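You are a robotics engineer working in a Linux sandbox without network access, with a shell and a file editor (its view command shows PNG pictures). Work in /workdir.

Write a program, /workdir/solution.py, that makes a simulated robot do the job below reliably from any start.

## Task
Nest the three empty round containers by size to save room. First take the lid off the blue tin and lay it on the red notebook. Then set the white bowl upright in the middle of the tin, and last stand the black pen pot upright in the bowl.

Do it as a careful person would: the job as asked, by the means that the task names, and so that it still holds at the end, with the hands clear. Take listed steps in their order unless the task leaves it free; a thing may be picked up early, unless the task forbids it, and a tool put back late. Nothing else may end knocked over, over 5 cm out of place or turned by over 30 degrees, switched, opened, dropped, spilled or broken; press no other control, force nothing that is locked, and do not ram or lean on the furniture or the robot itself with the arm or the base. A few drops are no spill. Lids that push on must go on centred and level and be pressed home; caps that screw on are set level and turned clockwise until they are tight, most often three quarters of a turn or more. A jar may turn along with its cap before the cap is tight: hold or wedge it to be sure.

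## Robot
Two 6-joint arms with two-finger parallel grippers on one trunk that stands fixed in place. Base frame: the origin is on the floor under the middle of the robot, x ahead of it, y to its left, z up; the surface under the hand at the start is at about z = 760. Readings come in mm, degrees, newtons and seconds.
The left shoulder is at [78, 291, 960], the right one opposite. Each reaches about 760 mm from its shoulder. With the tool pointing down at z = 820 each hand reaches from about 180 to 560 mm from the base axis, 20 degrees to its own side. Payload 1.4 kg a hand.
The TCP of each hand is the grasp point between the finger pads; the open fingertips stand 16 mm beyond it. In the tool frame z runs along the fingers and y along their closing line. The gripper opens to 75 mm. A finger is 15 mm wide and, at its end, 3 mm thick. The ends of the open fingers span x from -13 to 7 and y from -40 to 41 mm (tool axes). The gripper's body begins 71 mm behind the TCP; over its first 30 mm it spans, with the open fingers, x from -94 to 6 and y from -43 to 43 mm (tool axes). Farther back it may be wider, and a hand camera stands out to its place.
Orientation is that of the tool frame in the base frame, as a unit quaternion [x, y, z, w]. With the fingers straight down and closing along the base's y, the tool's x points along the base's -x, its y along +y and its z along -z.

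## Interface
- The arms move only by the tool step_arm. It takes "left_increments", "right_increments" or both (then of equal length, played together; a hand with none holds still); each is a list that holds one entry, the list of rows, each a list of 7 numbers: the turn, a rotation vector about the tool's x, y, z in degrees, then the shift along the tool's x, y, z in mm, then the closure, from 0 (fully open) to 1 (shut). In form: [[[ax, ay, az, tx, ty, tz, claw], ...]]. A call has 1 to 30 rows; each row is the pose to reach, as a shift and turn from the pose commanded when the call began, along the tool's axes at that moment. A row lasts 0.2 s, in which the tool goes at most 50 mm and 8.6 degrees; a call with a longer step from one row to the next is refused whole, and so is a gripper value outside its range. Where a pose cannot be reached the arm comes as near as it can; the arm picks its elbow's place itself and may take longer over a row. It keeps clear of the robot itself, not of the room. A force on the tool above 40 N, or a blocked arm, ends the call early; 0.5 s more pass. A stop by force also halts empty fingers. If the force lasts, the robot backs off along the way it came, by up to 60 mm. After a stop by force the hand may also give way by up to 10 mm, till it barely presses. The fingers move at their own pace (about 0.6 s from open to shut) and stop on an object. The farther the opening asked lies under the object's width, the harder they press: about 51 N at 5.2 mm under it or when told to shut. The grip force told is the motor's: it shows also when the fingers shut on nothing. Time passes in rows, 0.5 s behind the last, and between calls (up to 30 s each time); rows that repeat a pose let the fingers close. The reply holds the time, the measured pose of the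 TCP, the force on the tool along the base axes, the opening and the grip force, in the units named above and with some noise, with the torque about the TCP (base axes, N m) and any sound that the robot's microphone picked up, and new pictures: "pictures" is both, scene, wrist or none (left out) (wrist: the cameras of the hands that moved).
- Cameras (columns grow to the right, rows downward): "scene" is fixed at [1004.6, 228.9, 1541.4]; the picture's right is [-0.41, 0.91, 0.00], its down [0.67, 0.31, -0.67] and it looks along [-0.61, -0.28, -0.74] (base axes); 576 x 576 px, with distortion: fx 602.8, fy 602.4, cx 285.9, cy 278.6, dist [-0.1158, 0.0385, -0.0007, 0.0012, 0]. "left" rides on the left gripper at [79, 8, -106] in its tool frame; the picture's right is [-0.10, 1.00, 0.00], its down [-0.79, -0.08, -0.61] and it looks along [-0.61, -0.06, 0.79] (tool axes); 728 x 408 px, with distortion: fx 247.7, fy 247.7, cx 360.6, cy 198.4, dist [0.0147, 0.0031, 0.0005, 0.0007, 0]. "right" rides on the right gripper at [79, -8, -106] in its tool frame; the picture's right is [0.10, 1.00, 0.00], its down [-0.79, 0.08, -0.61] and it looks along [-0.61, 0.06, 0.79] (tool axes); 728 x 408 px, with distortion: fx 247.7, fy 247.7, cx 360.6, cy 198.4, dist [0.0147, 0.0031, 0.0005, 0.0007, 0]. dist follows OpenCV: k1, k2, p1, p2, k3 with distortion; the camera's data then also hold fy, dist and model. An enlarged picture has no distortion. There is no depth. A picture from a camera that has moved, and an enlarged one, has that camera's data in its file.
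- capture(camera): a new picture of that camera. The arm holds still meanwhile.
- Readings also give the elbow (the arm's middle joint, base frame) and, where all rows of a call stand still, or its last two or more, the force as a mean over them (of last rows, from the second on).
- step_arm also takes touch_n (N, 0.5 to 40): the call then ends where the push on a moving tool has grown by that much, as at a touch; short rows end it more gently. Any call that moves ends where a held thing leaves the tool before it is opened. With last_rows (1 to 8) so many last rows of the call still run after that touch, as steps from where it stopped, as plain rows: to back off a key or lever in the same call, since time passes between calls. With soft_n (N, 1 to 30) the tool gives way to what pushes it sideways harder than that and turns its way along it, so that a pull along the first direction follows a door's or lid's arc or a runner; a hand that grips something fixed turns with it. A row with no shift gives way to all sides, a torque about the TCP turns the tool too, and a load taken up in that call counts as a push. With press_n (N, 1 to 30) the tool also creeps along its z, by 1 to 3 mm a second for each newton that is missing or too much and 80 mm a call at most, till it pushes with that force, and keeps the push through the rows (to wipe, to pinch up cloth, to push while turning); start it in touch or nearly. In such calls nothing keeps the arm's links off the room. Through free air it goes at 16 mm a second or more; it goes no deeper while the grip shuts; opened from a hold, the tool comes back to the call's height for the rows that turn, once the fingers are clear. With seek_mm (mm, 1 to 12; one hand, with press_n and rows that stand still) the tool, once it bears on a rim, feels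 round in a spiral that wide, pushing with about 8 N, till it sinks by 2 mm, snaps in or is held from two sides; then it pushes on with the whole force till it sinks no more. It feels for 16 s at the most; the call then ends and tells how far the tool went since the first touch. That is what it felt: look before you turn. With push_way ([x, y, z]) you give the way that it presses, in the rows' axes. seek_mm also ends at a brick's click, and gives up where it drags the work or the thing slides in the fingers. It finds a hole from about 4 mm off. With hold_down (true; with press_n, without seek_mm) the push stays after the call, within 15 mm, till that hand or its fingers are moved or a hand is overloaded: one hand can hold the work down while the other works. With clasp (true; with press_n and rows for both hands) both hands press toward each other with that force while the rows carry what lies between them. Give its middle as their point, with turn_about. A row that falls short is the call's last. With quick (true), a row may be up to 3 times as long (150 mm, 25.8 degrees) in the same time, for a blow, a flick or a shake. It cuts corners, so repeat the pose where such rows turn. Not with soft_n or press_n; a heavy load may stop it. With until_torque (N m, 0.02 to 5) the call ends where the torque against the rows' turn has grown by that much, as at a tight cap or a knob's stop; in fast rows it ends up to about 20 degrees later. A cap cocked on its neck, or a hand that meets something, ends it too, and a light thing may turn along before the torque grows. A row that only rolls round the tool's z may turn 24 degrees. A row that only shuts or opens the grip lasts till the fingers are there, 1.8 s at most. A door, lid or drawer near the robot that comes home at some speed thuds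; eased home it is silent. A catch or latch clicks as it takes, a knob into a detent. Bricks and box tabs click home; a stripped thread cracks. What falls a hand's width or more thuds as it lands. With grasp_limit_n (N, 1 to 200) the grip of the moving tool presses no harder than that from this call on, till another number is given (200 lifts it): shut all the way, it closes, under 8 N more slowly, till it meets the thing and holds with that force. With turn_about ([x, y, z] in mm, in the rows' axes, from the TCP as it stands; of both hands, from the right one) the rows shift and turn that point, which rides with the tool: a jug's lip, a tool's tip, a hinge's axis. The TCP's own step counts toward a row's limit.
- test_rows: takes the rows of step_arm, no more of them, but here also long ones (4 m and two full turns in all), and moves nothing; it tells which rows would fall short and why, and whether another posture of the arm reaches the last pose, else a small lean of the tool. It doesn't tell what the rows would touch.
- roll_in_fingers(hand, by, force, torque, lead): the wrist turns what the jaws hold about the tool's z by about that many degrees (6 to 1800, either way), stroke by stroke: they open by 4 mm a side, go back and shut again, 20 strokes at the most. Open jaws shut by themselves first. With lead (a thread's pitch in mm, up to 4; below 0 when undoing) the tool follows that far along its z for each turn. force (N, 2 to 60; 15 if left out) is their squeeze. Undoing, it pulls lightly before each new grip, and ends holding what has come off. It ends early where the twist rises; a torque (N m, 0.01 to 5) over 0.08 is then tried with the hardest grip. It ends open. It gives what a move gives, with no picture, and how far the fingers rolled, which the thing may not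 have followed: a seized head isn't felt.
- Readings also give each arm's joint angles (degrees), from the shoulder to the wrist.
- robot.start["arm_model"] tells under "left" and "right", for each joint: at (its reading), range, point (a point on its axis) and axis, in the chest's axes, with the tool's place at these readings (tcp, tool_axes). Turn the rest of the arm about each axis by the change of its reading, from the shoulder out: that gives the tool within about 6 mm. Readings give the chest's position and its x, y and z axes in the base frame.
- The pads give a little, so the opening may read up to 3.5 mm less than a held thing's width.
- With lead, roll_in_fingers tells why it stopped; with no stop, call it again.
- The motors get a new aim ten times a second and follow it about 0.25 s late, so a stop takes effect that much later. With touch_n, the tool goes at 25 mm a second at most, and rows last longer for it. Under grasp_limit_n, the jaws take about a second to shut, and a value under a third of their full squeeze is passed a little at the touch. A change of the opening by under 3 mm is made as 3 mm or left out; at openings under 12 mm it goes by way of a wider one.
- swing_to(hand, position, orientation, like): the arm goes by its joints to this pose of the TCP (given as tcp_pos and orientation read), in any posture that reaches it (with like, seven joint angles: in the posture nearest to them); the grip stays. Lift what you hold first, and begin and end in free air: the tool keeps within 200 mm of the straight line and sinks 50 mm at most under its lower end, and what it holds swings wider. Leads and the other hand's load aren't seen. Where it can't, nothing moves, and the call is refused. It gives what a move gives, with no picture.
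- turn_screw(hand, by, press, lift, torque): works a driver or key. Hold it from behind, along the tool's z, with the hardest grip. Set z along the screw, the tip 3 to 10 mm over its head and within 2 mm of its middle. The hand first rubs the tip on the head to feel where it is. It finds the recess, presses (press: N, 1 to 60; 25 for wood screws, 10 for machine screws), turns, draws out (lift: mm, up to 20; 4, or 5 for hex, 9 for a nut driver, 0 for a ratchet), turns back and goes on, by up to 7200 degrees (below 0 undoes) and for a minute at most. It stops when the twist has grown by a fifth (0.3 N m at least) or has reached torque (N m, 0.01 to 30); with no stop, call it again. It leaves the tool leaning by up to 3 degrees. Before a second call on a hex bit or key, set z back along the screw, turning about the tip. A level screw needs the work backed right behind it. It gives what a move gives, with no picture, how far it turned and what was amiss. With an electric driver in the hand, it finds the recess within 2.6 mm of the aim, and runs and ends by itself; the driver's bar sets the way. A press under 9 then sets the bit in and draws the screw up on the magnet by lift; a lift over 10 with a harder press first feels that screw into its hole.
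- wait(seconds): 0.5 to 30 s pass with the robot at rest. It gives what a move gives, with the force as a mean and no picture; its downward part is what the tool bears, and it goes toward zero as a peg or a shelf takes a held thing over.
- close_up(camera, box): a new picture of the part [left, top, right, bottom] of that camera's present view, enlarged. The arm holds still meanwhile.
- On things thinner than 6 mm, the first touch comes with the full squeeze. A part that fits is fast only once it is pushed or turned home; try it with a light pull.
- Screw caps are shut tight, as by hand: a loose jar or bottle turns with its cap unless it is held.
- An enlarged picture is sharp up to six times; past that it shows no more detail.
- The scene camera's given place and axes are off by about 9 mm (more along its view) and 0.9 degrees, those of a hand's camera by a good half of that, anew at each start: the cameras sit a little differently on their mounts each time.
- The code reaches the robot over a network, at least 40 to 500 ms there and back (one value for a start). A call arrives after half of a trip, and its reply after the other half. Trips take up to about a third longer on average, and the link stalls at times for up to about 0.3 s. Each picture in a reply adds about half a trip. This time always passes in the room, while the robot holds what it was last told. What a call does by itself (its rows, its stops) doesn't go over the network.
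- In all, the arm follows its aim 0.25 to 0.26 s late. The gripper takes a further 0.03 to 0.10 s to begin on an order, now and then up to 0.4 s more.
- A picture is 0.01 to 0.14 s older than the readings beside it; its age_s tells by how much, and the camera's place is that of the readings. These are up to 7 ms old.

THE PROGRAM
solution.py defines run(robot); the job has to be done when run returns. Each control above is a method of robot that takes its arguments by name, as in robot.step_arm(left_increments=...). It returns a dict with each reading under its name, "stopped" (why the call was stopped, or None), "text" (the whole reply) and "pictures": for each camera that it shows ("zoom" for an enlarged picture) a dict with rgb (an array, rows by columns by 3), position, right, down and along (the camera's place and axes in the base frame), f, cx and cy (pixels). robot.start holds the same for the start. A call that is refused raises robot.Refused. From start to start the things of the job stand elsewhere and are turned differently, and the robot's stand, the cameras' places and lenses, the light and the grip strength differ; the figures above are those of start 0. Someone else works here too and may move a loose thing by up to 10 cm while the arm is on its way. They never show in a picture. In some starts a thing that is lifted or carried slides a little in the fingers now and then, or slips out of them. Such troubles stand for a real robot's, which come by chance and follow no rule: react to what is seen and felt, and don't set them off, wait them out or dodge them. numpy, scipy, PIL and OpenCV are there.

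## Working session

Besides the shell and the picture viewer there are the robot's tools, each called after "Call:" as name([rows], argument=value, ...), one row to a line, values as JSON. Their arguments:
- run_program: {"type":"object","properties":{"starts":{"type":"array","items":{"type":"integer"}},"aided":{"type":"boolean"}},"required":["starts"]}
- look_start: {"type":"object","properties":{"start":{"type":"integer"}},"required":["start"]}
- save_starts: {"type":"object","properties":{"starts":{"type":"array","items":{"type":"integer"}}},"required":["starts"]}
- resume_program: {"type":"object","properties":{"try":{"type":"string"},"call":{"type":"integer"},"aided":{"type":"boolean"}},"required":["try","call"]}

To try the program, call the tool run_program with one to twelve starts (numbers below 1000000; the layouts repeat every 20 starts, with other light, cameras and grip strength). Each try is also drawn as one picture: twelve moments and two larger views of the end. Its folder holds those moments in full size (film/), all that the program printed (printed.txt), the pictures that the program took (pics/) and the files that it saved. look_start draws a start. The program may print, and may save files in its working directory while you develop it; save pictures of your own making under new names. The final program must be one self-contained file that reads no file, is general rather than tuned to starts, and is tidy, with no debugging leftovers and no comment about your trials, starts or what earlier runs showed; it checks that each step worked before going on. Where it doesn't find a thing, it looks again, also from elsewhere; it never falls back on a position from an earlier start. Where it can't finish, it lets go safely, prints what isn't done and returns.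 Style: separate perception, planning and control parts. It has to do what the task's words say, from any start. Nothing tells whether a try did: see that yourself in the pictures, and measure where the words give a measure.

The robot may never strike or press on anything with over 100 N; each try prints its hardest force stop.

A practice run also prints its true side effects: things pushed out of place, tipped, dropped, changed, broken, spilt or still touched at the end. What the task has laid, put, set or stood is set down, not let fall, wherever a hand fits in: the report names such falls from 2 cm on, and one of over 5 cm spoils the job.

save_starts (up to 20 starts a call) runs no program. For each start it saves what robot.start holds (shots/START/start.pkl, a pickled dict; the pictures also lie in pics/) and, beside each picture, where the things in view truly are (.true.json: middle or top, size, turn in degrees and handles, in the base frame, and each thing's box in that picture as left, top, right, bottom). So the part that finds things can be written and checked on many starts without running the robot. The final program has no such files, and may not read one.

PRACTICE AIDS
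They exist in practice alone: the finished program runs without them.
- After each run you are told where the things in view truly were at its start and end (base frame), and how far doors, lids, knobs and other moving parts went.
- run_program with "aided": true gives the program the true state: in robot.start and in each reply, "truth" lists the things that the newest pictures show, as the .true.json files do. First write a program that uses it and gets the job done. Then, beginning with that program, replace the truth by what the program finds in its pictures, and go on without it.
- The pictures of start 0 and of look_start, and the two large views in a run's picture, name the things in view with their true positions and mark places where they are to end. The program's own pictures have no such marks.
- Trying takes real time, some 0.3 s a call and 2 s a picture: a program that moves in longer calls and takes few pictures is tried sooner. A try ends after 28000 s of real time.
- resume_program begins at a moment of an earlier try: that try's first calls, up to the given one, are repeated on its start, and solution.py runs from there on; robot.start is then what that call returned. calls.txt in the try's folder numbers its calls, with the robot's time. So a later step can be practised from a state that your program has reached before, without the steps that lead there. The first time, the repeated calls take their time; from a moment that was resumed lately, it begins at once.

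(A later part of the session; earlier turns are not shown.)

```bash
cd /workdir; ls -la . src dev runs | head -120; wc -l src/*.py dev/*.py
```

```text
.:
total 56
drwxr-xr-x  8 agent agent  4096 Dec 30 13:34 .
drwxr-xr-x 22 root  root   4096 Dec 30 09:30 ..
drwxr-xr-x  2 agent agent  4096 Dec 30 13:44 dev
drwxr-xr-x  2 agent agent  4096 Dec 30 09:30 pics
drwxr-xr-x 23 agent agent  4096 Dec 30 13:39 runs
drwxr-xr-x 22 agent agent  4096 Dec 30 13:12 shots
-rw-r--r--  1 agent agent 23024 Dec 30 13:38 solution.py
drwxr-xr-x  2 agent agent  4096 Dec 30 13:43 src
drwxr-xr-x  3 agent agent  4096 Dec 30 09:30 start0

dev:
total 16416
drwxr-xr-x 2 agent agent    4096 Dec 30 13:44 .
drwxr-xr-x 8 agent agent    4096 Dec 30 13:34 ..
-rw-r--r-- 1 agent agent 3728034 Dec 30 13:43 a.png
-rw-r--r-- 1 agent agent 1873686 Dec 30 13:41 b.png
-rw-r--r-- 1 agent agent    3420 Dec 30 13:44 calib.py
-rw-r--r-- 1 agent agent     883 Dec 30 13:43 common.py
-rw-r--r-- 1 agent agent    1279 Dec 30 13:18 ex1.py
-rw-r--r-- 1 agent agent    1452 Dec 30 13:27 ex2.py
-rw-r--r-- 1 agent agent    2111 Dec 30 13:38 ex3.py
-rw-r--r-- 1 agent agent     889 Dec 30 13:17 kin0.py
-rw-r--r-- 1 agent agent    3059 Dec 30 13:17 kin1.py
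-rw-r--r-- 1 agent agent    2632 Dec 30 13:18 lib0.py
-rw-r--r-- 1 agent agent 2622099 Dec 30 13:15 m0.png
-rw-r--r-- 1 agent agent 2742142 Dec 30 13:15 m12.png
-rw-r--r-- 1 agent agent  839701 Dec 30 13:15 m18.png
-rw-r--r-- 1 agent agent 2589198 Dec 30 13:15 m6.png
-rw-r--r-- 1 agent agent    1206 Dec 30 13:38 mock.py
-rw-r--r-- 1 agent agent     697 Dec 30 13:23 mont.py
-rw-r--r-- 1 agent agent    1003 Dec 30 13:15 sum.py
-rw-r--r-- 1 agent agent    1235 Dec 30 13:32 t1.py
-rw-r--r-- 1 agent agent     564 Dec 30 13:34 t2.py
-rw-r--r-- 1 agent agent    1468 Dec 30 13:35 t3.py
-rw-r--r-- 1 agent agent     531 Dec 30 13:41 t4.py
-rw-r--r-- 1 agent agent     634 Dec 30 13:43 t5.py
-rw-r--r-- 1 agent agent     251 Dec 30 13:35 things0.py
-rw-r--r-- 1 agent agent 2314762 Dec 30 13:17 w.png

runs:
total 92
drwxr-xr-x 23 agent agent 4096 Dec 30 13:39 .
drwxr-xr-x  8 agent agent 4096 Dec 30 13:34 ..
drwxr-xr-x  4 agent agent 4096 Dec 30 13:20 002_start0
drwxr-xr-x  4 agent agent 4096 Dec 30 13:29 003_start0
drwxr-xr-x  4 agent agent 4096 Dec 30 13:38 004_start0
drwxr-xr-x  4 agent agent 4096 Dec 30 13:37 004_start1
drwxr-xr-x  4 agent agent 4096 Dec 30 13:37 004_start10
drwxr-xr-x  4 agent agent 4096 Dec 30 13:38 004_start11
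drwxr-xr-x  4 agent agent 4096 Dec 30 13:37 004_start14
drwxr-xr-x  4 agent agent 4096 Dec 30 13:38 004_start18
drwxr-xr-x  4 agent agent 4096 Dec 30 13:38 004_start19
drwxr-xr-x  4 agent agent 4096 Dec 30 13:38 004_start2
drwxr-xr-x  4 agent agent 4096 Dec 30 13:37 004_start4
drwxr-xr-x  4 agent agent 4096 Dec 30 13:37 004_start5
drwxr-xr-x  4 agent agent 4096 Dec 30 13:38 004_start7
drwxr-xr-x  4 agent agent 4096 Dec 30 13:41 005_start0
drwxr-xr-x  4 agent agent 4096 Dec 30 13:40 005_start1
drwxr-xr-x  4 agent agent 4096 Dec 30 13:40 005_start11
drwxr-xr-x  4 agent agent 4096 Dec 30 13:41 005_start18
drwxr-xr-x  4 agent agent 4096 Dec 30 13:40 005_start19
drwxr-xr-x  4 agent agent 4096 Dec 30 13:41 005_start2
drwxr-xr-x  4 agent agent 4096 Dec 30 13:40 005_start5
drwxr-xr-x  4 agent agent 4096 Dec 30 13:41 005_start7

src:
total 56
drwxr-xr-x 2 agent agent  4096 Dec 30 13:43 .
drwxr-xr-x 8 agent agent  4096 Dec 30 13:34 ..
-rw-r--r-- 1 agent agent  1783 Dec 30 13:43 a2_things.py
-rw-r--r-- 1 agent agent  3101 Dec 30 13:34 a_head.py
-rw-r--r-- 1 agent agent 15460 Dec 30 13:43 b_perc.py
-rw-r--r-- 1 agent agent  3111 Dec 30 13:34 c_kin.py
-rw-r--r-- 1 agent agent  9783 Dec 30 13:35 d_plan.py
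-rw-r--r-- 1 agent agent  4667 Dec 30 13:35 e_ctrl.py
   38 src/a2_things.py
   97 src/a_head.py
  299 src/b_perc.py
   59 src/c_kin.py
  192 src/d_plan.py
   98 src/e_ctrl.py
   53 dev/calib.py
   16 dev/common.py
   30 dev/ex1.py
   29 dev/ex2.py
   37 dev/ex3.py
   20 dev/kin0.py
   58 dev/kin1.py
   53 dev/lib0.py
   23 dev/mock.py
   13 dev/mont.py
   18 dev/sum.py
   25 dev/t1.py
    9 dev/t2.py
   21 dev/t3.py
   15 dev/t4.py
   12 dev/t5.py
    8 dev/things0.py
 1223 total
```

```bash
cd /workdir; cat src/a_head.py src/a2_things.py src/b_perc.py
```

```text
"""Nest the containers: lid onto the notebook, bowl into the tin, pen pot into the bowl.

Lengths are in mm, angles in degrees, poses are 4 x 4 matrices in the base frame.
A round thing's frame has its origin in the middle of its underside and z along its axis.
"""
from dataclasses import dataclass, field, replace

import cv2
import numpy as np
from scipy import ndimage
from scipy.spatial.transform import Rotation

TABLE_Z = 760.0
HANDS = ("left", "right")


class Setback(Exception):
    """A step did not work out; the job looks again and starts that step anew."""


# ======================================================================================
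# Geometry
# ======================================================================================

X, Y, Z = np.eye(3)


def pose_of(position=(0.0, 0.0, 0.0), rotation=np.eye(3)):
    position, rotation = np.asarray(position, float), np.asarray(rotation, float)
    pose = np.zeros(np.broadcast_shapes(position.shape[:-1], rotation.shape[:-2]) + (4, 4))
    pose[..., :3, :3], pose[..., :3, 3], pose[..., 3, 3] = rotation, position, 1.0
    return pose


def turn(axis, degrees=1.0):
    vectors = np.multiply.outer(np.asarray(degrees, float), axis)
    matrices = Rotation.from_rotvec(vectors.reshape(-1, 3), degrees=True).as_matrix()
    return pose_of(rotation=matrices.reshape(vectors.shape[:-1] + (3, 3)))


def turn_vector(pose):
    return Rotation.from_matrix(pose[..., :3, :3]).as_rotvec(degrees=True)


def inverse(pose):
    return np.linalg.inv(pose)


def place(pose):
    return pose[..., :3, 3]


def moved(pose, offset):
    return pose_of(offset) @ pose


def transform(pose, points):
    return points @ np.swapaxes(pose[..., :3, :3], -1, -2) + place(pose)[..., None, :]


def length(vectors):
    return np.linalg.norm(vectors, axis=-1)


def unit(vectors):
    return vectors / np.maximum(length(vectors), 1e-9)[..., None]


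def angle_between(first, second):
    return np.degrees(np.arctan2(length(np.cross(first, second)), np.sum(first * second, -1)))


def lean(pose):
    return angle_between(pose[..., :3, 2], Z)


def aligned(pose, axis):
    """The pose turned the shortest way, about its origin, till its z lies along the axis."""
    swing = turn(unit(np.cross(pose[:3, 2], axis)), angle_between(pose[:3, 2], axis))
    return pose_of(place(pose), swing[:3, :3] @ pose[:3, :3])


def blend(first, last, shares):
    """Poses on the straight way between two poses."""
    shares = np.asarray(shares, float)
    rotations = first @ turn(turn_vector(inverse(first) @ last), shares)
    positions = place(first) + np.multiply.outer(shares, place(last) - place(first))
    return pose_of(positions, rotations[..., :3, :3])


def revolve(profile, count):
    """Points on the surface that a list of (radius, height) sweeps about z."""
    profile = np.asarray(profile, float)
    angles = np.linspace(0.0, 2 * np.pi, count, endpoint=False)[:, None]
    return np.stack(np.broadcast_arrays(profile[:, 0] * np.cos(angles),
                                        profile[:, 0] * np.sin(angles), profile[:, 1]), -1)


# ======================================================================================
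# The things
# ======================================================================================

@dataclass(frozen=True, eq=False)
class Thing:
    """A round thing: its profile as (radius, height) and the parts whose edges a camera sees."""
    name: str
    outline: tuple
    rim: float
    solids: tuple = ()
    rings: tuple = ()
    colour: str = "grey"


def band(inner, outer, low, high, corner):
    """The section of a ring with rounded corners."""
    centres = ((outer - corner, high - corner), (inner + corner, high - corner),
               (inner + corner, low + corner), (outer - corner, low + corner))
    return tuple((r + corner * np.cos(angle), z + corner * np.sin(angle))
                 for quarter, (r, z) in enumerate(centres)
                 for angle in np.pi / 2 * (quarter + np.linspace(0, 1, 4)))


LID_BODY = ((81.0, 0.0), (81.0, 12.0), (80.2, 14.0), (78.0, 15.2))
LID_KNOB = ((6.0, 24.0), (9.3, 27.0), (10.0, 29.5), (9.3, 32.0), (7.0, 34.0))
TIN_BODY = ((77.0, 0.0), (78.0, 1.0), (78.0, 50.0))
BOWL_BODY = ((33.0, 0.0), (34.0, 5.0), (50.0, 16.0), (58.0, 25.0), (64.5, 35.0), (69.0, 45.0), (72.0, 55.0),
             (74.3, 64.0), (74.5, 66.0), (73.8, 67.4), (72.5, 68.0))

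LID = Thing("lid", ((81, 0), (81, 15), (10, 34)), 15.0, solids=(LID_BODY, LID_KNOB), colour="blue")
TIN = Thing("tin", ((78, 0), (78, 50)), 50.0, solids=(TIN_BODY,), rings=(band(77.2, 78.0, 49.0, 50.0, 0.3),),
            colour="blue")
BOWL = Thing("bowl", ((34, 0), (58, 25), (75, 68)), 68.0, solids=(BOWL_BODY,), colour="white")
POT = Thing("pen pot", ((40, 0), (40, 49), (40, 98)), 95.0,
            rings=(band(37.0, 40.0, 91.0, 98.0, 1.2), band(37.5, 39.5, 0.0, 8.0, 0.8)))


# ======================================================================================
# Perception
# ======================================================================================

class View:
    """A picture with its camera, and the part of it that nothing is known to hide."""

    def __init__(self, picture, offset=(0.0, 0.0, 0.0)):
        self.axes = np.array([picture[name] for name in ("right", "down", "along")], float)
        self.origin = np.asarray(picture["position"], float) + np.asarray(offset) @ self.axes
        self.focal = np.array([picture["f"], picture.get("fy", picture["f"])], float)
        self.centre = np.array([picture["cx"], picture["cy"]], float)
        self.distortion = np.asarray(picture.get("dist", np.zeros(5)), float)
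        self.rgb = np.asarray(picture["rgb"])[..., :3].astype(np.float32)
        self.lab = cv2.cvtColor(self.rgb / 255.0, cv2.COLOR_RGB2Lab) * np.float32([1.0, 1.5, 1.5])
        self.size = np.array(self.rgb.shape[1::-1])
        self.free = np.zeros(self.rgb.shape[:2], np.uint8)
        self.free[3:-3, 3:-3] = 1

    def flat(self, points):
        local = (points - self.origin) @ self.axes.T
        return np.clip(local[..., :2] / np.maximum(local[..., 2:], 1.0), -3.0, 3.0)

    def project(self, points):
        x, y = np.moveaxis(self.flat(points), -1, 0)
        k1, k2, p1, p2, k3 = self.distortion
        square = x * x + y * y
        gain = 1 + square * (k1 + square * (k2 + square * k3))
        bent = np.stack([x * gain + 2 * p1 * x * y + p2 * (square + 2 * x * x),
                         y * gain + p1 * (square + 2 * y * y) + 2 * p2 * x * y], -1)
        return bent * self.focal + self.centre

    def scale(self, point):
        """Pixels to the millimetre at that point."""
        return self.focal[0] / np.maximum((point - self.origin) @ self.axes[2], 1.0)

    def at(self, image, pixels):
        column, row = np.moveaxis(np.clip(np.rint(pixels), 0, self.size - 1).astype(int), -1, 0)
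        return image[row, column]

    def sees(self, points):
        return self.at(self.free, self.project(points)) > 0

    def sample(self, pixels):
        pixels = pixels.astype(np.float32)
        return cv2.remap(self.lab, pixels[..., 0], pixels[..., 1], cv2.INTER_LINEAR, borderMode=cv2.BORDER_REPLICATE)

    def hide(self, points, border=0.0):
        """Mark what lies behind the hull of these points, and so many mm around it, as hidden."""
        hull = cv2.convexHull(np.rint(self.project(points.reshape(-1, 3))).astype(np.int32))
        cv2.fillConvexPoly(self.free, hull, 0)
        cv2.polylines(self.free, [hull], True, 0, int(2 * border * self.scale(points.reshape(-1, 3).mean(0))) + 1)

    def hide_balls(self, centres, radii):
        for pixel, radius in zip(self.project(centres), radii * self.scale(centres)):
            cv2.circle(self.free, (int(pixel[0]), int(pixel[1])), int(min(radius, 2000)), 0, -1)

    def box(self, points, border):
        """The part of the picture, in its own proportions, that holds the points."""
        pixels = np.clip(self.project(points), 0, self.size - 1)
        low, high = pixels.min(0), pixels.max(0)
        share = ((high - low + 2 * border * self.scale(points.mean(0))) / self.size).max()
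        half = np.clip(share, 1 / 6, 1.0) * (self.size - 1) / 2
        middle = np.clip((low + high) / 2, half, self.size - 1 - half)
        return [int(round(value)) for value in (*(middle - half), *(middle + half))]


@dataclass
class Edges:
    """Points along a thing's edges as one view shows them, in stretches of equal length."""
    points: np.ndarray
    normals: np.ndarray
    outer: np.ndarray

    def __getitem__(self, chosen):
        return Edges(self.points[chosen], self.normals[chosen], self.outer[chosen])

    @property
    def middles(self):
        return self.points[:, self.points.shape[1] // 2]


def solid_outline(profile, pose, view):
    points = transform(pose, revolve(profile, 120).reshape(-1, 3))
    return points[cv2.convexHull(view.flat(points).astype(np.float32) * 1000, returnPoints=False)[:, 0]]


def ring_outlines(section, pose, view):
    """The two closed curves along which lines of sight graze a ring."""
    section, eye = np.asarray(section), transform(inverse(pose), view.origin[None])[0]
    points = revolve(section, 120)
    outward = unit(points[:, 0, :2])
    sights = section - np.c_[outward @ eye[:2], np.full(len(points), eye[2])][:, None]
    mean = sights.mean(1, keepdims=True)
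    angles = np.arctan2(mean[..., 0] * sights[..., 1] - mean[..., 1] * sights[..., 0], np.sum(mean * sights, -1))
    return [transform(pose, points[np.arange(len(points)), pick]) for pick in (angles.argmax(1), angles.argmin(1))]


def behind_ring(points, section, pose, view):
    """Which points another part of that ring hides."""
    (inner, low), (outer, high) = np.min(section, 0), np.max(section, 0)
    start = transform(inverse(pose), points)
    sight = unit(transform(inverse(pose), view.origin[None]) - start)
    a, b = np.sum(sight[:, :2] ** 2, -1) + 1e-9, np.sum(start[:, :2] * sight[:, :2], -1)
    hidden = np.zeros(len(points), bool)
    for radius in (inner + 0.5, outer - 0.5):
        root = b * b - a * (np.sum(start[:, :2] ** 2, -1) - radius ** 2)
        for sign in (-1, 1):
            far = (-b + sign * np.sqrt(np.maximum(root, 0.0))) / a
            height = start[:, 2] + far * sight[:, 2]
            hidden |= (root > 0) & (far > 9.0) & (low < height) & (height < high)
    return hidden


def stretches(curve, view, stretch):
    """Cut a closed curve into stretches of so many pixels; the normals point outward."""
    curve = np.vstack([curve, curve[:1]])
    pixels = view.project(curve)
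    run = np.r_[0.0, np.cumsum(length(np.diff(pixels, axis=0)) + 1e-6)]
    count = int(np.clip(run[-1] / stretch, 8, 110))
    at = np.linspace(0.0, run[-1], count * 9, endpoint=False)
    points = np.stack([np.interp(at, run, column) for column in curve.T], -1)
    pixels = view.project(points)
    along = unit(np.roll(pixels, -2, 0) - np.roll(pixels, 2, 0))
    normals = along[:, ::-1] * (1, -1)
    normals *= np.sign(np.sum(normals * (pixels - pixels.mean(0))))
    return points.reshape(count, 9, 3), normals.reshape(count, 9, 2)


def edges_of(thing, pose, view, stretch=16.0):
    curves = [(solid_outline(profile, pose, view), index == 0) for index, profile in enumerate(thing.solids)]
    for section in thing.rings:
        curves += [(curve, False) for curve in ring_outlines(section, pose, view)[bool(thing.solids):]]
    parts = [(*stretches(curve, view, stretch), outer) for curve, outer in curves]
    edges = Edges(np.vstack([part[0] for part in parts]), np.vstack([part[1] for part in parts]),
                  np.concatenate([np.full(len(part[0]), part[2]) for part in parts]))
    for section in thing.rings:
        edges = edges[~behind_ring(edges.middles, section, pose, view)]
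    return edges


INWARD_CHANGE = {"white": np.array([1.0, 0.0, 0.0]), "blue": np.array([0.0, 0.0, -1.0]), "grey": np.zeros(3)}


def edge_strength(view, edges, colour, reach, blur):
    """For each stretch, how much of an edge there is at each offset along its normal."""
    step = max(0.5, blur / 2)
    offsets = step * np.arange(-np.ceil((reach + 3 * blur) / step), np.ceil((reach + 3 * blur) / step) + 1)
    pixels = view.project(edges.points)[..., None, :] + edges.normals[..., None, :] * offsets[:, None]
    strips = view.sample(pixels.reshape(-1, len(offsets), 2)).reshape(*pixels.shape[:3], 3).mean(1)
    change = -2.5 * blur / step * ndimage.gaussian_filter1d(strips, blur / step, axis=1, order=1, mode="nearest")
    expected = INWARD_CHANGE[colour]
    agrees = np.where(edges.outer[:, None] & expected.any(), 0.55 + 0.45 * np.tanh(4 * unit(change) @ expected), 1.0)
    return offsets, np.log1p(length(change) * agrees ** 2 / 2.0)


@dataclass
class Sighting:
    pose: np.ndarray
    support: float
    seen: float
    score: float
    spread: np.ndarray


def nudged(thing, pose, change):
    """The pose shifted, and tilted about the middle of the thing's rim, by five numbers."""
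    pivot = pose @ pose_of(thing.rim * Z)
    return moved(pivot @ turn(np.r_[change[3:], 0.0]) @ pose_of(-thing.rim * Z), change[:3])


def edge_motion(view, edges, thing, pose):
    """How far, in pixels along its normal, each stretch moves with each of the five numbers."""
    normals = edges.normals[:, edges.normals.shape[1] // 2]
    here = view.project(edges.middles)
    steps = [nudged(thing, pose, 0.1 * step) @ inverse(pose) for step in np.eye(5)]
    return np.stack([10 * np.sum((view.project(transform(step, edges.middles)) - here) * normals, -1)
                     for step in steps], -1)


def best_change(offsets, strength, motion, stiffness, drift, reach):
    """The change that lays most stretches on edges: a narrowing random search."""
    random = np.random.default_rng(0)
    rows = np.arange(len(motion))
    shape = np.linalg.cholesky(np.linalg.inv(motion.T @ motion / len(motion) / (reach / 4) ** 2 + stiffness))
    mean = best = np.zeros(motion.shape[1])
    for _ in range(6):
        trials = np.vstack([best, mean + random.standard_normal((500, len(mean))) @ shape.T])
        at = np.clip((trials @ motion.T - offsets[0]) / (offsets[1] - offsets[0]), 0, len(offsets) - 1.001)
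        index = at.astype(int)
        found = strength[rows, index] * (1 - at + index) + strength[rows, index + 1] * (at - index)
        away = trials + drift
        order = np.argsort(0.01 * np.sum(away @ stiffness * away, -1) - found.mean(1))
        best, elite = trials[order[0]], trials[order[:30]]
        mean = (elite.mean(0) + best) / 2
        shape = np.linalg.cholesky(np.cov(elite.T) + 0.05 * shape @ shape.T)
    return best


def nearest_peaks(offsets, strength, reach):
    """For each stretch the offset of its strongest edge nearby, and whether that edge stands out."""
    peak = (strength[:, 1:-1] >= strength[:, :-2]) & (strength[:, 1:-1] > strength[:, 2:])
    peak &= np.abs(offsets[1:-1]) <= reach
    index = np.argmax(np.where(peak, strength[:, 1:-1], 0.0), 1) + 1
    before, top, after = (strength[np.arange(len(index)), index + step] for step in (-1, 0, 1))
    found = offsets[index] + (offsets[1] - offsets[0]) * (after - before) / np.maximum(4 * top - 2 * (before + after), 1e-6)
    return found, peak.any(1) & (top > np.median(strength, 1) + 0.3)


def fit(view, thing, pose, expected, spread, reach=12.0):
    """Lay the thing's edges on those of the picture, starting at pose.

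    spread tells how far it may lie from expected: mm along x, y and z, and degrees of tilt.
    """
    stiffness = np.diag(1.0 / np.r_[spread, spread[-1]] ** 2)
    pivot = pose_of(thing.rim * Z)
    for window, blur in ((reach, max(1.0, reach / 6)), (reach / 2, max(1.0, reach / 10)), (4.0, 1.0), (8.0, 1.0)):
        every = edges_of(thing, pose, view)
        edges = every[view.sees(every.points).all(1)]
        if len(edges.points) < 8:
            return None
        offsets, strength = edge_strength(view, edges, thing.colour, window, blur)
        motion = edge_motion(view, edges, thing, pose)
        drift = np.r_[place(pose @ pivot) - place(expected @ pivot), turn_vector(inverse(expected) @ pose)[:2]]
        before = pose
        pose = nudged(thing, pose, best_change(offsets, strength, motion, stiffness, drift, min(window, reach) if blur > 1 else 3.0))
    found, clear = nearest_peaks(offsets, strength, 2.0)
    change, weights = np.zeros(5), clear.astype(float)
    for _ in range(4):
        firmness = (motion.T * weights) @ motion + stiffness
        change = np.linalg.solve(firmness, (motion.T * weights) @ found - stiffness @ drift)
        weights = clear / (1 + ((found - motion @ change) / 0.7) ** 2)
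    on_edge = clear & (np.abs(found - motion @ change) < 1.3)
    score = np.mean(strength[:, len(offsets) // 2] - strength.mean(1))
    return Sighting(nudged(thing, before, change), on_edge.mean(), len(edges.points) / len(every.points), score,
                    np.sqrt(np.diag(np.linalg.inv(firmness))))


class EdgeMap:
    """Edge strength by direction, made tolerant, for trying a thing at many places at once."""

    DIRECTIONS = 12

    def __init__(self, view, tolerance):
        self.view = view
        smooth = cv2.GaussianBlur(view.lab, (0, 0), max(0.7, tolerance / 2.5))
        across, down = (cv2.Sobel(smooth, cv2.CV_32F, *order, scale=1 / 8) for order in ((1, 0), (0, 1)))
        angles = np.pi * np.arange(self.DIRECTIONS) / self.DIRECTIONS
        gain = max(0.7, tolerance / 2.5)
        maps = np.array([np.log1p(gain * length(across * np.float32(np.cos(angle)) + down * np.float32(np.sin(angle))))
                         for angle in angles])
        maps = np.maximum(maps - np.roll(maps, self.DIRECTIONS // 2, 0), 0.0)
        maps = np.array([cv2.GaussianBlur(np.minimum(layer, 0.7), (0, 0), 0.6 * tolerance) for layer in maps])
        self.maps = np.array([(layer - 0.7 * cv2.GaussianBlur(layer, (0, 0), 4 * tolerance)) * view.free for layer in maps])

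    def scores(self, thing, pose, shifts):
        """How well the thing's edges meet the picture's at each shift of the pose."""
        edges = edges_of(thing, pose, self.view, 8.0)
        edges = edges[:: len(edges.points) // 120 + 1]
        normals = edges.normals[:, edges.normals.shape[1] // 2]
        layers = np.rint(np.arctan2(normals[:, 1], normals[:, 0]) / np.pi * self.DIRECTIONS).astype(int) % self.DIRECTIONS
        pixels = self.view.project(edges.middles + shifts[:, None])
        column, row = np.moveaxis(np.clip(np.rint(pixels), 0, self.view.size - 1).astype(int), -1, 0)
        return self.maps[layers, row, column].mean(1)


def grid(half_widths, step):
    steps = np.broadcast_to(step, 3)
    axes = [pace * np.arange(-np.ceil(half / pace), np.ceil(half / pace) + 1) for half, pace in zip(half_widths, steps)]
    return np.stack(np.meshgrid(*axes, indexing="ij"), -1).reshape(-1, 3)


def best_apart(points, scores, count, apart):
    """The indices of the best scores whose points lie apart from each other."""
    scores, chosen = scores.copy(), []
    while len(chosen) < count and np.isfinite(scores).any():
        chosen.append(int(np.argmax(scores)))
        scores[length(points - points[chosen[-1]]) < apart] = -np.inf
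    return chosen


def locate(view, thing, expected, spread, tries=4):
    """Search for the thing within about two and a half spreads of where it is expected."""
    spread = np.asarray(spread, float)
    middle = place(expected @ pose_of(thing.rim * Z))
    scale = view.scale(middle)
    step = max(spread[:3].max() / 5.0, 2.5 / scale)
    ray = unit(middle - view.origin)
    across = unit(np.cross(ray, view.axes[1]))
    frame = np.array([across, np.cross(ray, across), ray])
    depth_step = step * max(1.0, length(middle - view.origin) / max(thing.outline)[0] / 1.5)
    shifts = grid(2.5 * length(frame * spread[:3]), (step, step, depth_step)) @ frame
    shifts = shifts[length(shifts / spread[:3]) < 3.0]
    scores = EdgeMap(view, step * scale).scores(thing, expected, shifts)
    sightings = [fit(view, thing, moved(expected, shifts[index]), expected, spread, max(8.0, 2.5 * step * scale))
                 for index in best_apart(shifts @ frame.T / (step, step, depth_step), scores, tries, 2.5)]
    return max(filter(None, sightings), key=lambda sighting: sighting.score * np.sqrt(sighting.seen), default=None)
```

```bash
cd /workdir; cat src/c_kin.py src/d_plan.py src/e_ctrl.py
```

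```text
# ======================================================================================
# Planning
# ======================================================================================

class Kinematics:
    """One arm: base yaw, three pitch joints, wrist yaw and wrist roll."""

    SHOULDER, UPPER_ARM, FOREARM, WRIST = 20.0, 264.0, (245.0, 0.0, 60.0), 74.0
    TOOL = (166.35, 0.0, -44.0)
    LOW = np.array([-140.0, -86.0, 22.0, -87.0, -87.0, -117.0])
    HIGH = np.array([140.0, 116.0, 173.0, 87.0, 87.0, 117.0])

    def __init__(self, hand, start):
        self.hand = hand
        axis_x, axis_y, _ = start["arm_model"][hand]["point"][0]
        self.base = np.asarray(start["chest position"], float) + (axis_x, axis_y, 0.0)

    def frames(self, joints):
        """The frames of the elbow, the forearm's end, the wrist's centre and the tool."""
        q = np.moveaxis(np.asarray(joints, float), -1, 0)
        shoulder = pose_of(self.base) @ turn(Z, q[0]) @ pose_of(self.SHOULDER * X) @ turn(Y, q[1])
        elbow = shoulder @ pose_of(self.UPPER_ARM * Z) @ turn(Y, q[2] - 90.0)
        forearm = elbow @ pose_of(self.FOREARM) @ turn(Y, q[3])
        wrist = forearm @ pose_of(self.WRIST * X) @ turn(Z, q[4])
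        return elbow, forearm, wrist, wrist @ turn(X, q[5]) @ pose_of(self.TOOL) @ turn(Y, 90.0)

    def pose(self, joints):
        return self.frames(joints)[-1]

    def joints(self, pose):
        """The elbow-up solution; a pose out of reach gives a straight elbow, below its limit."""
        centre = place(pose) - self.TOOL[0] * pose[..., :3, 2] + self.TOOL[2] * pose[..., :3, 0]
        x, y, z = np.moveaxis(centre - self.base, -1, 0)
        yaw = np.arctan2(y, x)
        local = turn(Z, -np.degrees(yaw)) @ pose
        along, across = local[..., :3, 2], local[..., :3, 1]
        swing = np.arcsin(np.clip(along[..., 1], -1.0, 1.0))
        pitch = np.arctan2(-along[..., 2], along[..., 0])
        level = np.stack([-np.sin(swing) * np.cos(pitch), np.cos(swing),
                          np.sin(swing) * np.sin(pitch)], -1)
        roll = np.arctan2(np.sum(np.cross(level, across) * along, -1), np.sum(level * across, -1))
        out = np.hypot(x, y) - self.SHOULDER - self.WRIST * np.cos(pitch)
        up = z + self.WRIST * np.sin(pitch)
        upper, lower = self.UPPER_ARM, length(self.FOREARM)
        bend = np.arccos(np.clip((out ** 2 + up ** 2 - upper ** 2 - lower ** 2) / (2 * upper * lower), -1, 1))
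        shoulder = np.arctan2(out, up) - np.arctan2(lower * np.sin(bend), upper + lower * np.cos(bend))
        elbow = bend + np.arctan2(self.FOREARM[2], self.FOREARM[0])
        return np.degrees(np.stack([yaw, shoulder, elbow, pitch - shoulder - elbow + np.pi / 2, swing, roll], -1))

    def slack(self, pose):
        """How many degrees the tightest joint stays off its limit."""
        joints = self.joints(pose)
        return np.minimum(joints - self.LOW, self.HIGH - joints).min(-1)

    def rest(self):
        """A high, folded pose to the arm's own side."""
        return self.pose([np.sign(self.base[1]) * 35.0, 3.0, 92.0, 78.0, 0.0, 0.0])


FINGER_OUTLINE = np.array([(7.0, -70.0), (7.0, 16.0), (-6.0, 16.0), (-50.0, -36.0)])
FINGER_BALLS = np.array([(x, side * y, z, radius) for side in (-1, 1) for x, y, z, radius in (
    (0, 18, 9, 9), (-8, 20, -14, 16), (-14, 26, -45, 22), (-45, 26, -52, 20), (-76, 28, -67, 19))], float)
BODY_BALLS = np.array([(-17, -22, -82, 26), (-17, 22, -82, 26), (-71, -22, -82, 26), (-71, 22, -82, 26),
                       (-44, 0, -115, 38), (-44, 0, -160, 40),
                       (10, 0, -122, 12), (35, 0, -121, 12), (60, 0, -120, 14), (86, 0, -115, 24)], float)
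TOOL_BALLS = np.vstack([FINGER_BALLS, BODY_BALLS])
FINGERS_DOWN = turn(Y, 180.0)


def carried_balls(thing, hold):
    """Small balls, in the tool frame, over the surface of a held thing."""
    points = transform(hold, revolve(thing.outline, 20).reshape(-1, 3))
    return np.c_[points, np.full(len(points), 3.0)]


def arm_balls(kinematics, tool):
    """Balls, in the base frame, that cover an arm from its elbow to its fingertips."""
    elbow, forearm, wrist, _ = kinematics.frames(kinematics.joints(tool))
    links = [place(elbow) + share * (place(forearm) - place(elbow)) for share in np.linspace(0, 1, 7)]
    links += [place(wrist), place(wrist) + 55.0 * wrist[..., :3, 2]]
    centres = np.concatenate([transform(tool, TOOL_BALLS[:, :3]), np.stack(links, -2)], -2)
    return centres, np.r_[TOOL_BALLS[:, 3], np.full(len(links), 45.0)]


class Obstacles:
    """The table, the robot's own stand and the things, each as a footprint with a top."""

    PLATE_FRONT, PLATE_SIDE, PLATE_TOP = 186.0, 432.0, 877.0
    COLUMNS = [(60.0, y, 55.0, 1400.0) for y in (-300.0, 0.0, 300.0)]

    def __init__(self, poses):
        discs = list(self.COLUMNS)
        for thing, pose in poses.items():
            points = transform(pose, revolve(thing.outline, 16).reshape(-1, 3))
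            middle = (points[:, :2].min(0) + points[:, :2].max(0)) / 2
            discs.append((*middle, length(points[:, :2] - middle).max(), points[:, 2].max()))
        self.discs = np.array(discs)
        self.tops = np.r_[self.discs[:, 3], self.PLATE_TOP, TABLE_Z]

    def _gaps(self, points):
        discs = np.maximum(length(points[..., None, :2] - self.discs[:, :2]) - self.discs[:, 2], 0.0)
        plate = np.hypot(np.maximum(points[..., 0] - self.PLATE_FRONT, 0.0),
                         np.maximum(np.abs(points[..., 1]) - self.PLATE_SIDE, 0.0))[..., None]
        return np.concatenate([discs, plate, np.zeros_like(plate)], -1)

    def clearance(self, tools, balls):
        points = transform(tools, balls[:, :3])
        above = np.maximum(points[..., 2:] - self.tops, 0.0)
        return (np.hypot(self._gaps(points), above) - balls[:, 3:]).min((-1, -2))

    def lift(self, tools, balls, margin):
        """How far each tool pose has to rise for the balls to pass with that margin."""
        points = transform(tools, balls[:, :3])
        room = (balls[:, 3:] + margin) ** 2 - self._gaps(points) ** 2
        rise = self.tops + np.sqrt(np.maximum(room, 0.0)) - points[..., 2:]
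        return np.where(room > 0, rise, 0.0).max((-1, -2)).clip(0.0)


@dataclass(frozen=True)
class Pinch:
    """Where a thing is taken: its wall or knob goes between the finger pads."""
    radius: float
    height: float
    flare: float
    depth: float
    flat_depth: float
    opening: float
    release: float
    widths: tuple
    tilts: tuple

    def tool(self, side, tilt):
        """The tool's pose in the thing's frame; tilt leans it about the closing line."""
        leaning = turn(Y, -tilt) @ FINGERS_DOWN
        steps = np.linspace(0, 1, 100)[:, None, None]
        edge = (FINGER_OUTLINE[:-1] + steps * np.diff(FINGER_OUTLINE, axis=0)).reshape(-1, 2)
        ahead, _, up = transform(leaning, np.insert(edge, 1, 0.0, axis=1)).T
        depth = self.depth + (self.flat_depth - self.depth) * (tilt / 70.0) ** 2
        level = up.min() + depth
        span = ahead[up <= level]
        return (pose_of((0.0, side * self.radius, self.height)) @ turn(X, -side * self.flare)
                @ pose_of((-(span.min() + span.max()) / 2, 0.0, -level)) @ leaning)


PINCHES = {
    LID: Pinch(0.0, 29.0, 0.0, 10.5, 10.5, opening=50.0, release=42.0, widths=(15.0, 24.0),
               tilts=(0, 8, 15, 22, 30, 40, 50, 60)),
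    BOWL: Pinch(73.0, 68.0, 18.0, 18.0, 16.0, opening=45.0, release=20.0, widths=(1.5, 14.0),
                tilts=(-20, -10, 0, 10, 20, 30, 37, 44, 51, 58, 65)),
    POT: Pinch(38.5, 98.0, 0.0, 22.0, 13.0, opening=40.0, release=24.0, widths=(0.8, 14.0),
               tilts=(-30, -15, 0, 10, 20, 30, 35, 40, 45, 50, 55, 60, 64, 68, 72, 76)),
}


@dataclass(frozen=True)
class Grasp:
    hand: str
    tool: np.ndarray
    cost: float


def standing_off(tool, up, back):
    return moved(tool, up * Z - back * tool[..., :3, 2])


class Planner:
    """Chooses hands, grasps and ways from the poses of the things."""

    HEADINGS = turn(Z, np.arange(0.0, 360.0, 7.5))
    LOOK = (60.0, 70.0)
    MARGIN = 22.0

    def __init__(self, start):
        self.arms = {hand: Kinematics(hand, start) for hand in HANDS}
        self.eye = np.asarray(start["pictures"]["scene"]["position"], float)

    def _strain(self, hand, tools, others, everything):
        """The cost of working at these tool poses; infinite where it can't be done."""
        arm = self.arms[hand]
        stations = np.stack([tools, standing_off(tools, 45.0, 10.0), standing_off(tools, *self.LOOK)])
        slack = arm.slack(stations).min(0)
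        clear = np.minimum(others.clearance(tools, FINGER_BALLS), everything.clearance(tools, BODY_BALLS))
        joints = arm.joints(tools)
        cost = (6.0 * np.exp(-slack / 6.0) + 6.0 * np.exp(-clear / 10.0)
                + (joints[..., 4] / 70.0) ** 2 + 0.3 * (joints[..., 5] / 100.0) ** 2)
        return np.where((slack > 0.5) & (clear > 3.0), cost, np.inf)

    def _hidden(self, hand, tools, points):
        """The share of the points that the arm would hide from the scene camera."""
        centres, radii = arm_balls(self.arms[hand], tools)
        rays = unit(points - self.eye)
        offsets = centres - self.eye
        along = offsets @ rays.T
        blocked = np.sum(offsets ** 2, -1)[..., None] - along ** 2 < radii[:, None] ** 2
        return blocked.any(-2).mean(-1)

    def _setting_down(self, hand, thing, tool, goal, poses, carrier):
        """The thing's poses at the goal, one for each heading, and their costs."""
        spots = goal @ self.HEADINGS
        everything = {other: pose for other, pose in poses.items() if other is not thing}
        others = {other: pose for other, pose in everything.items() if other not in carrier}
        cost = self._strain(hand, spots @ tool, Obstacles(others), Obstacles(everything))
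        rim = transform(goal, revolve([max(thing.outline)], 16)[:, 0])
        return spots, cost + 3.0 * self._hidden(hand, spots @ tool, rim) ** 2

    def grasps(self, thing, poses, goal, carrier=()):
        """Grasps that also serve for setting the thing down at the goal, the best first."""
        pinch, found = PINCHES[thing], []
        others = Obstacles({other: pose for other, pose in poses.items()
                            if other is not thing and length(place(pose) - place(poses[thing])) > 45.0})
        everything = Obstacles(poses)
        for hand, arm in self.arms.items():
            for side in (-1, 1) if pinch.radius else (1,):
                for tilt in pinch.tilts:
                    tool = pinch.tool(side, tilt)
                    picks = poses[thing] @ self.HEADINGS @ tool
                    picking = self._strain(hand, picks, others, everything)
                    if not np.isfinite(picking).any():
                        continue
                    spots, setting = self._setting_down(hand, thing, tool, goal, poses, carrier)
                    travel = arm.joints(picks)[:, None, 3:] - arm.joints(spots @ tool)[None, :, 3:]
                    cost = picking + (setting + (length(travel) / 100.0) ** 2).min(1)
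                    best = int(np.argmin(cost))
                    if np.isfinite(cost[best]):
                        found.append(Grasp(hand, self.HEADINGS[best] @ tool, cost[best] + (tilt / 30.0) ** 2))
        return sorted(found, key=lambda grasp: grasp.cost)

    def route(self, hand, first, last, poses, load=None):
        """Tool poses from first to last, as high as it takes to pass over what is in the way."""
        arm, obstacles = self.arms[hand], Obstacles(poses)
        balls = TOOL_BALLS if load is None else np.vstack([TOOL_BALLS, load])
        shares = np.linspace(0.0, 1.0, 41)
        straight = blend(first, last, shares)
        across = unit(np.cross(Z, place(last) - place(first)))
        arch = np.sin(np.pi * shares)[:, None] * across
        ways = [(moved(straight, bow * arch), abs(bow) / 5.0) for bow in (0, -50, 50, -100, 100)]
        start, end = arm.joints(first), arm.joints(last)
        ways.append((arm.pose(start + shares[:, None] * (end - start)), -10.0 if load is None else 60.0))
        least = min(arm.slack(first), arm.slack(last), 1.0) - 1.0
        best, best_cost = None, np.inf
        for way, cost in ways:
            lift = obstacles.lift(way, balls, self.MARGIN)
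            run = np.r_[0.0, np.cumsum(np.maximum(length(np.diff(place(way), axis=0)), 2.0))]
            lift = (lift - 0.8 * np.maximum(np.abs(run[:, None] - run) - 15.0, 0.0)).max(1).clip(0.0)
            way = np.concatenate([first[None], moved(way, lift[:, None] * Z)])
            jump = np.abs(np.diff(arm.joints(way[1:]), axis=0)).max()
            if arm.slack(way).min() >= least and jump < 25.0 and lift.max() < 250.0 and cost + lift.mean() < best_cost:
                best, best_cost = way, cost + lift.mean()
        return best


# ======================================================================================
# Control
# ======================================================================================

class Arm:
    """Moves one arm along poses, making up for the sag and the friction of its soft joints."""

    FRICTION = 0.8 * np.array([0.2, 0.65, 0.55, 0.4, 0.42, 0.4])
    FULL_OPENING = 75.0
    ROWS = 28

    def __init__(self, robot, kinematics):
        self.robot, self.kinematics, self.hand = robot, kinematics, kinematics.hand
        self._read(robot.start)
        self.aim = self.pose
        self.opening = self.width
        self.way = np.zeros(6)
        self.sag = np.zeros(6)

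    def _read(self, reply):
        self.reply = reply
        self.pose = pose_of(reply[f"{self.hand}_tcp_pos"],
                            Rotation.from_quat(reply[f"{self.hand}_orientation"]).as_matrix())
        self.width = float(reply[f"{self.hand}_gripper_width"])

    def _send(self, aims, **options):
        steps = inverse(self.aim) @ np.asarray(aims)
        closure = float(np.clip(1.0 - self.opening / self.FULL_OPENING, 0.0, 1.0))
        rows = np.c_[turn_vector(steps), place(steps), np.full(len(steps), closure)].tolist()
        try:
            self._read(self.robot.step_arm(**{f"{self.hand}_increments": [rows]}, **options))
        except self.robot.Refused as refusal:
            raise Setback(f"a move of the {self.hand} arm was refused: {refusal}") from refusal
        self.aim = aims[-1]
        astray = length(place(self.pose) - place(self.aim)) > 45.0
        if self.reply["stopped"] or astray:
            reason = self.reply["stopped"] or "it fell short"
            self._take_up_again()
            raise Setback(f"the {self.hand} arm stopped: {reason}")

    def _take_up_again(self):
        """After a stop the commanded pose is unknown: command the pose that was read."""
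        self.aim, self.way = self.pose, np.zeros(6)
        try:
            self._read(self.robot.swing_to(
                hand=self.hand, position=place(self.aim).tolist(),
                orientation=Rotation.from_matrix(self.aim[:3, :3]).as_quat().tolist(),
                like=list(self.reply[f"{self.hand}_joint angles"])))
        except self.robot.Refused:
            pass

    def _play(self, poses, learn):
        joints = self.kinematics.joints(np.concatenate([self.pose[None], poses]))
        aims = []
        for pose, before, after in zip(poses, joints[:-1], joints[1:]):
            self.way = np.clip(self.way + (after - before) / 0.12, -1.0, 1.0)
            aims.append(self.kinematics.pose(after + self.sag + self.way * self.FRICTION))
        self._send(self._paced(aims + aims[-1:]))
        if learn:
            self.sag = np.clip(self.sag + joints[-1] - self.kinematics.joints(self.pose), -4.0, 4.0)

    def _paced(self, aims):
        """The same aims, with more between them where a step would be too long for one row."""
        paced, before = [], self.aim
        for aim in aims:
            step = inverse(before) @ aim
            count = int(max(length(place(step)) / 46.0, length(turn_vector(step)) / 8.0)) + 1
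            paced += list(blend(before, aim, np.arange(1, count + 1) / count))
            before = aim
        return paced

    def follow(self, poses, speed=30.0, learn=True):
        """Go through the poses, easing in and out; speed is the longest step of a row."""
        poses = np.concatenate([self.pose[None], np.reshape(poses, (-1, 4, 4))])
        steps = inverse(poses[:-1]) @ poses[1:]
        effort = np.maximum(length(place(steps)), 5.5 * length(turn_vector(steps))) / speed
        run = np.r_[0.0, np.cumsum(effort + 1e-6)]
        calls = int(run[-1] * np.pi / 2 / (self.ROWS - 4)) + 1
        rows = int(run[-1] * np.pi / 2 / calls) + 2
        eased = (1 - np.cos(np.pi * np.arange(1, rows + 1) / rows)) / 2
        for call in range(calls):
            at = np.interp((call + eased) / calls * run[-1], run, np.arange(len(run)))
            index = np.minimum(at.astype(int), len(steps) - 1)
            self._play(np.array([blend(poses[i], poses[i + 1], share) for i, share in zip(index, at - index)]), learn)

    def settle(self, pose, speed=10.0, within=1.0):
        """Go to the pose and correct what the readings say is still missing."""
        for _ in range(5):
            self.follow(pose, speed)
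            miss = inverse(pose) @ self.pose
            if length(place(miss)) < within and length(turn_vector(miss)) < 0.6 * within:
                break

    def set_fingers(self, opening, **options):
        self.opening = opening
        self._send([self.aim] * 4, **options)
```

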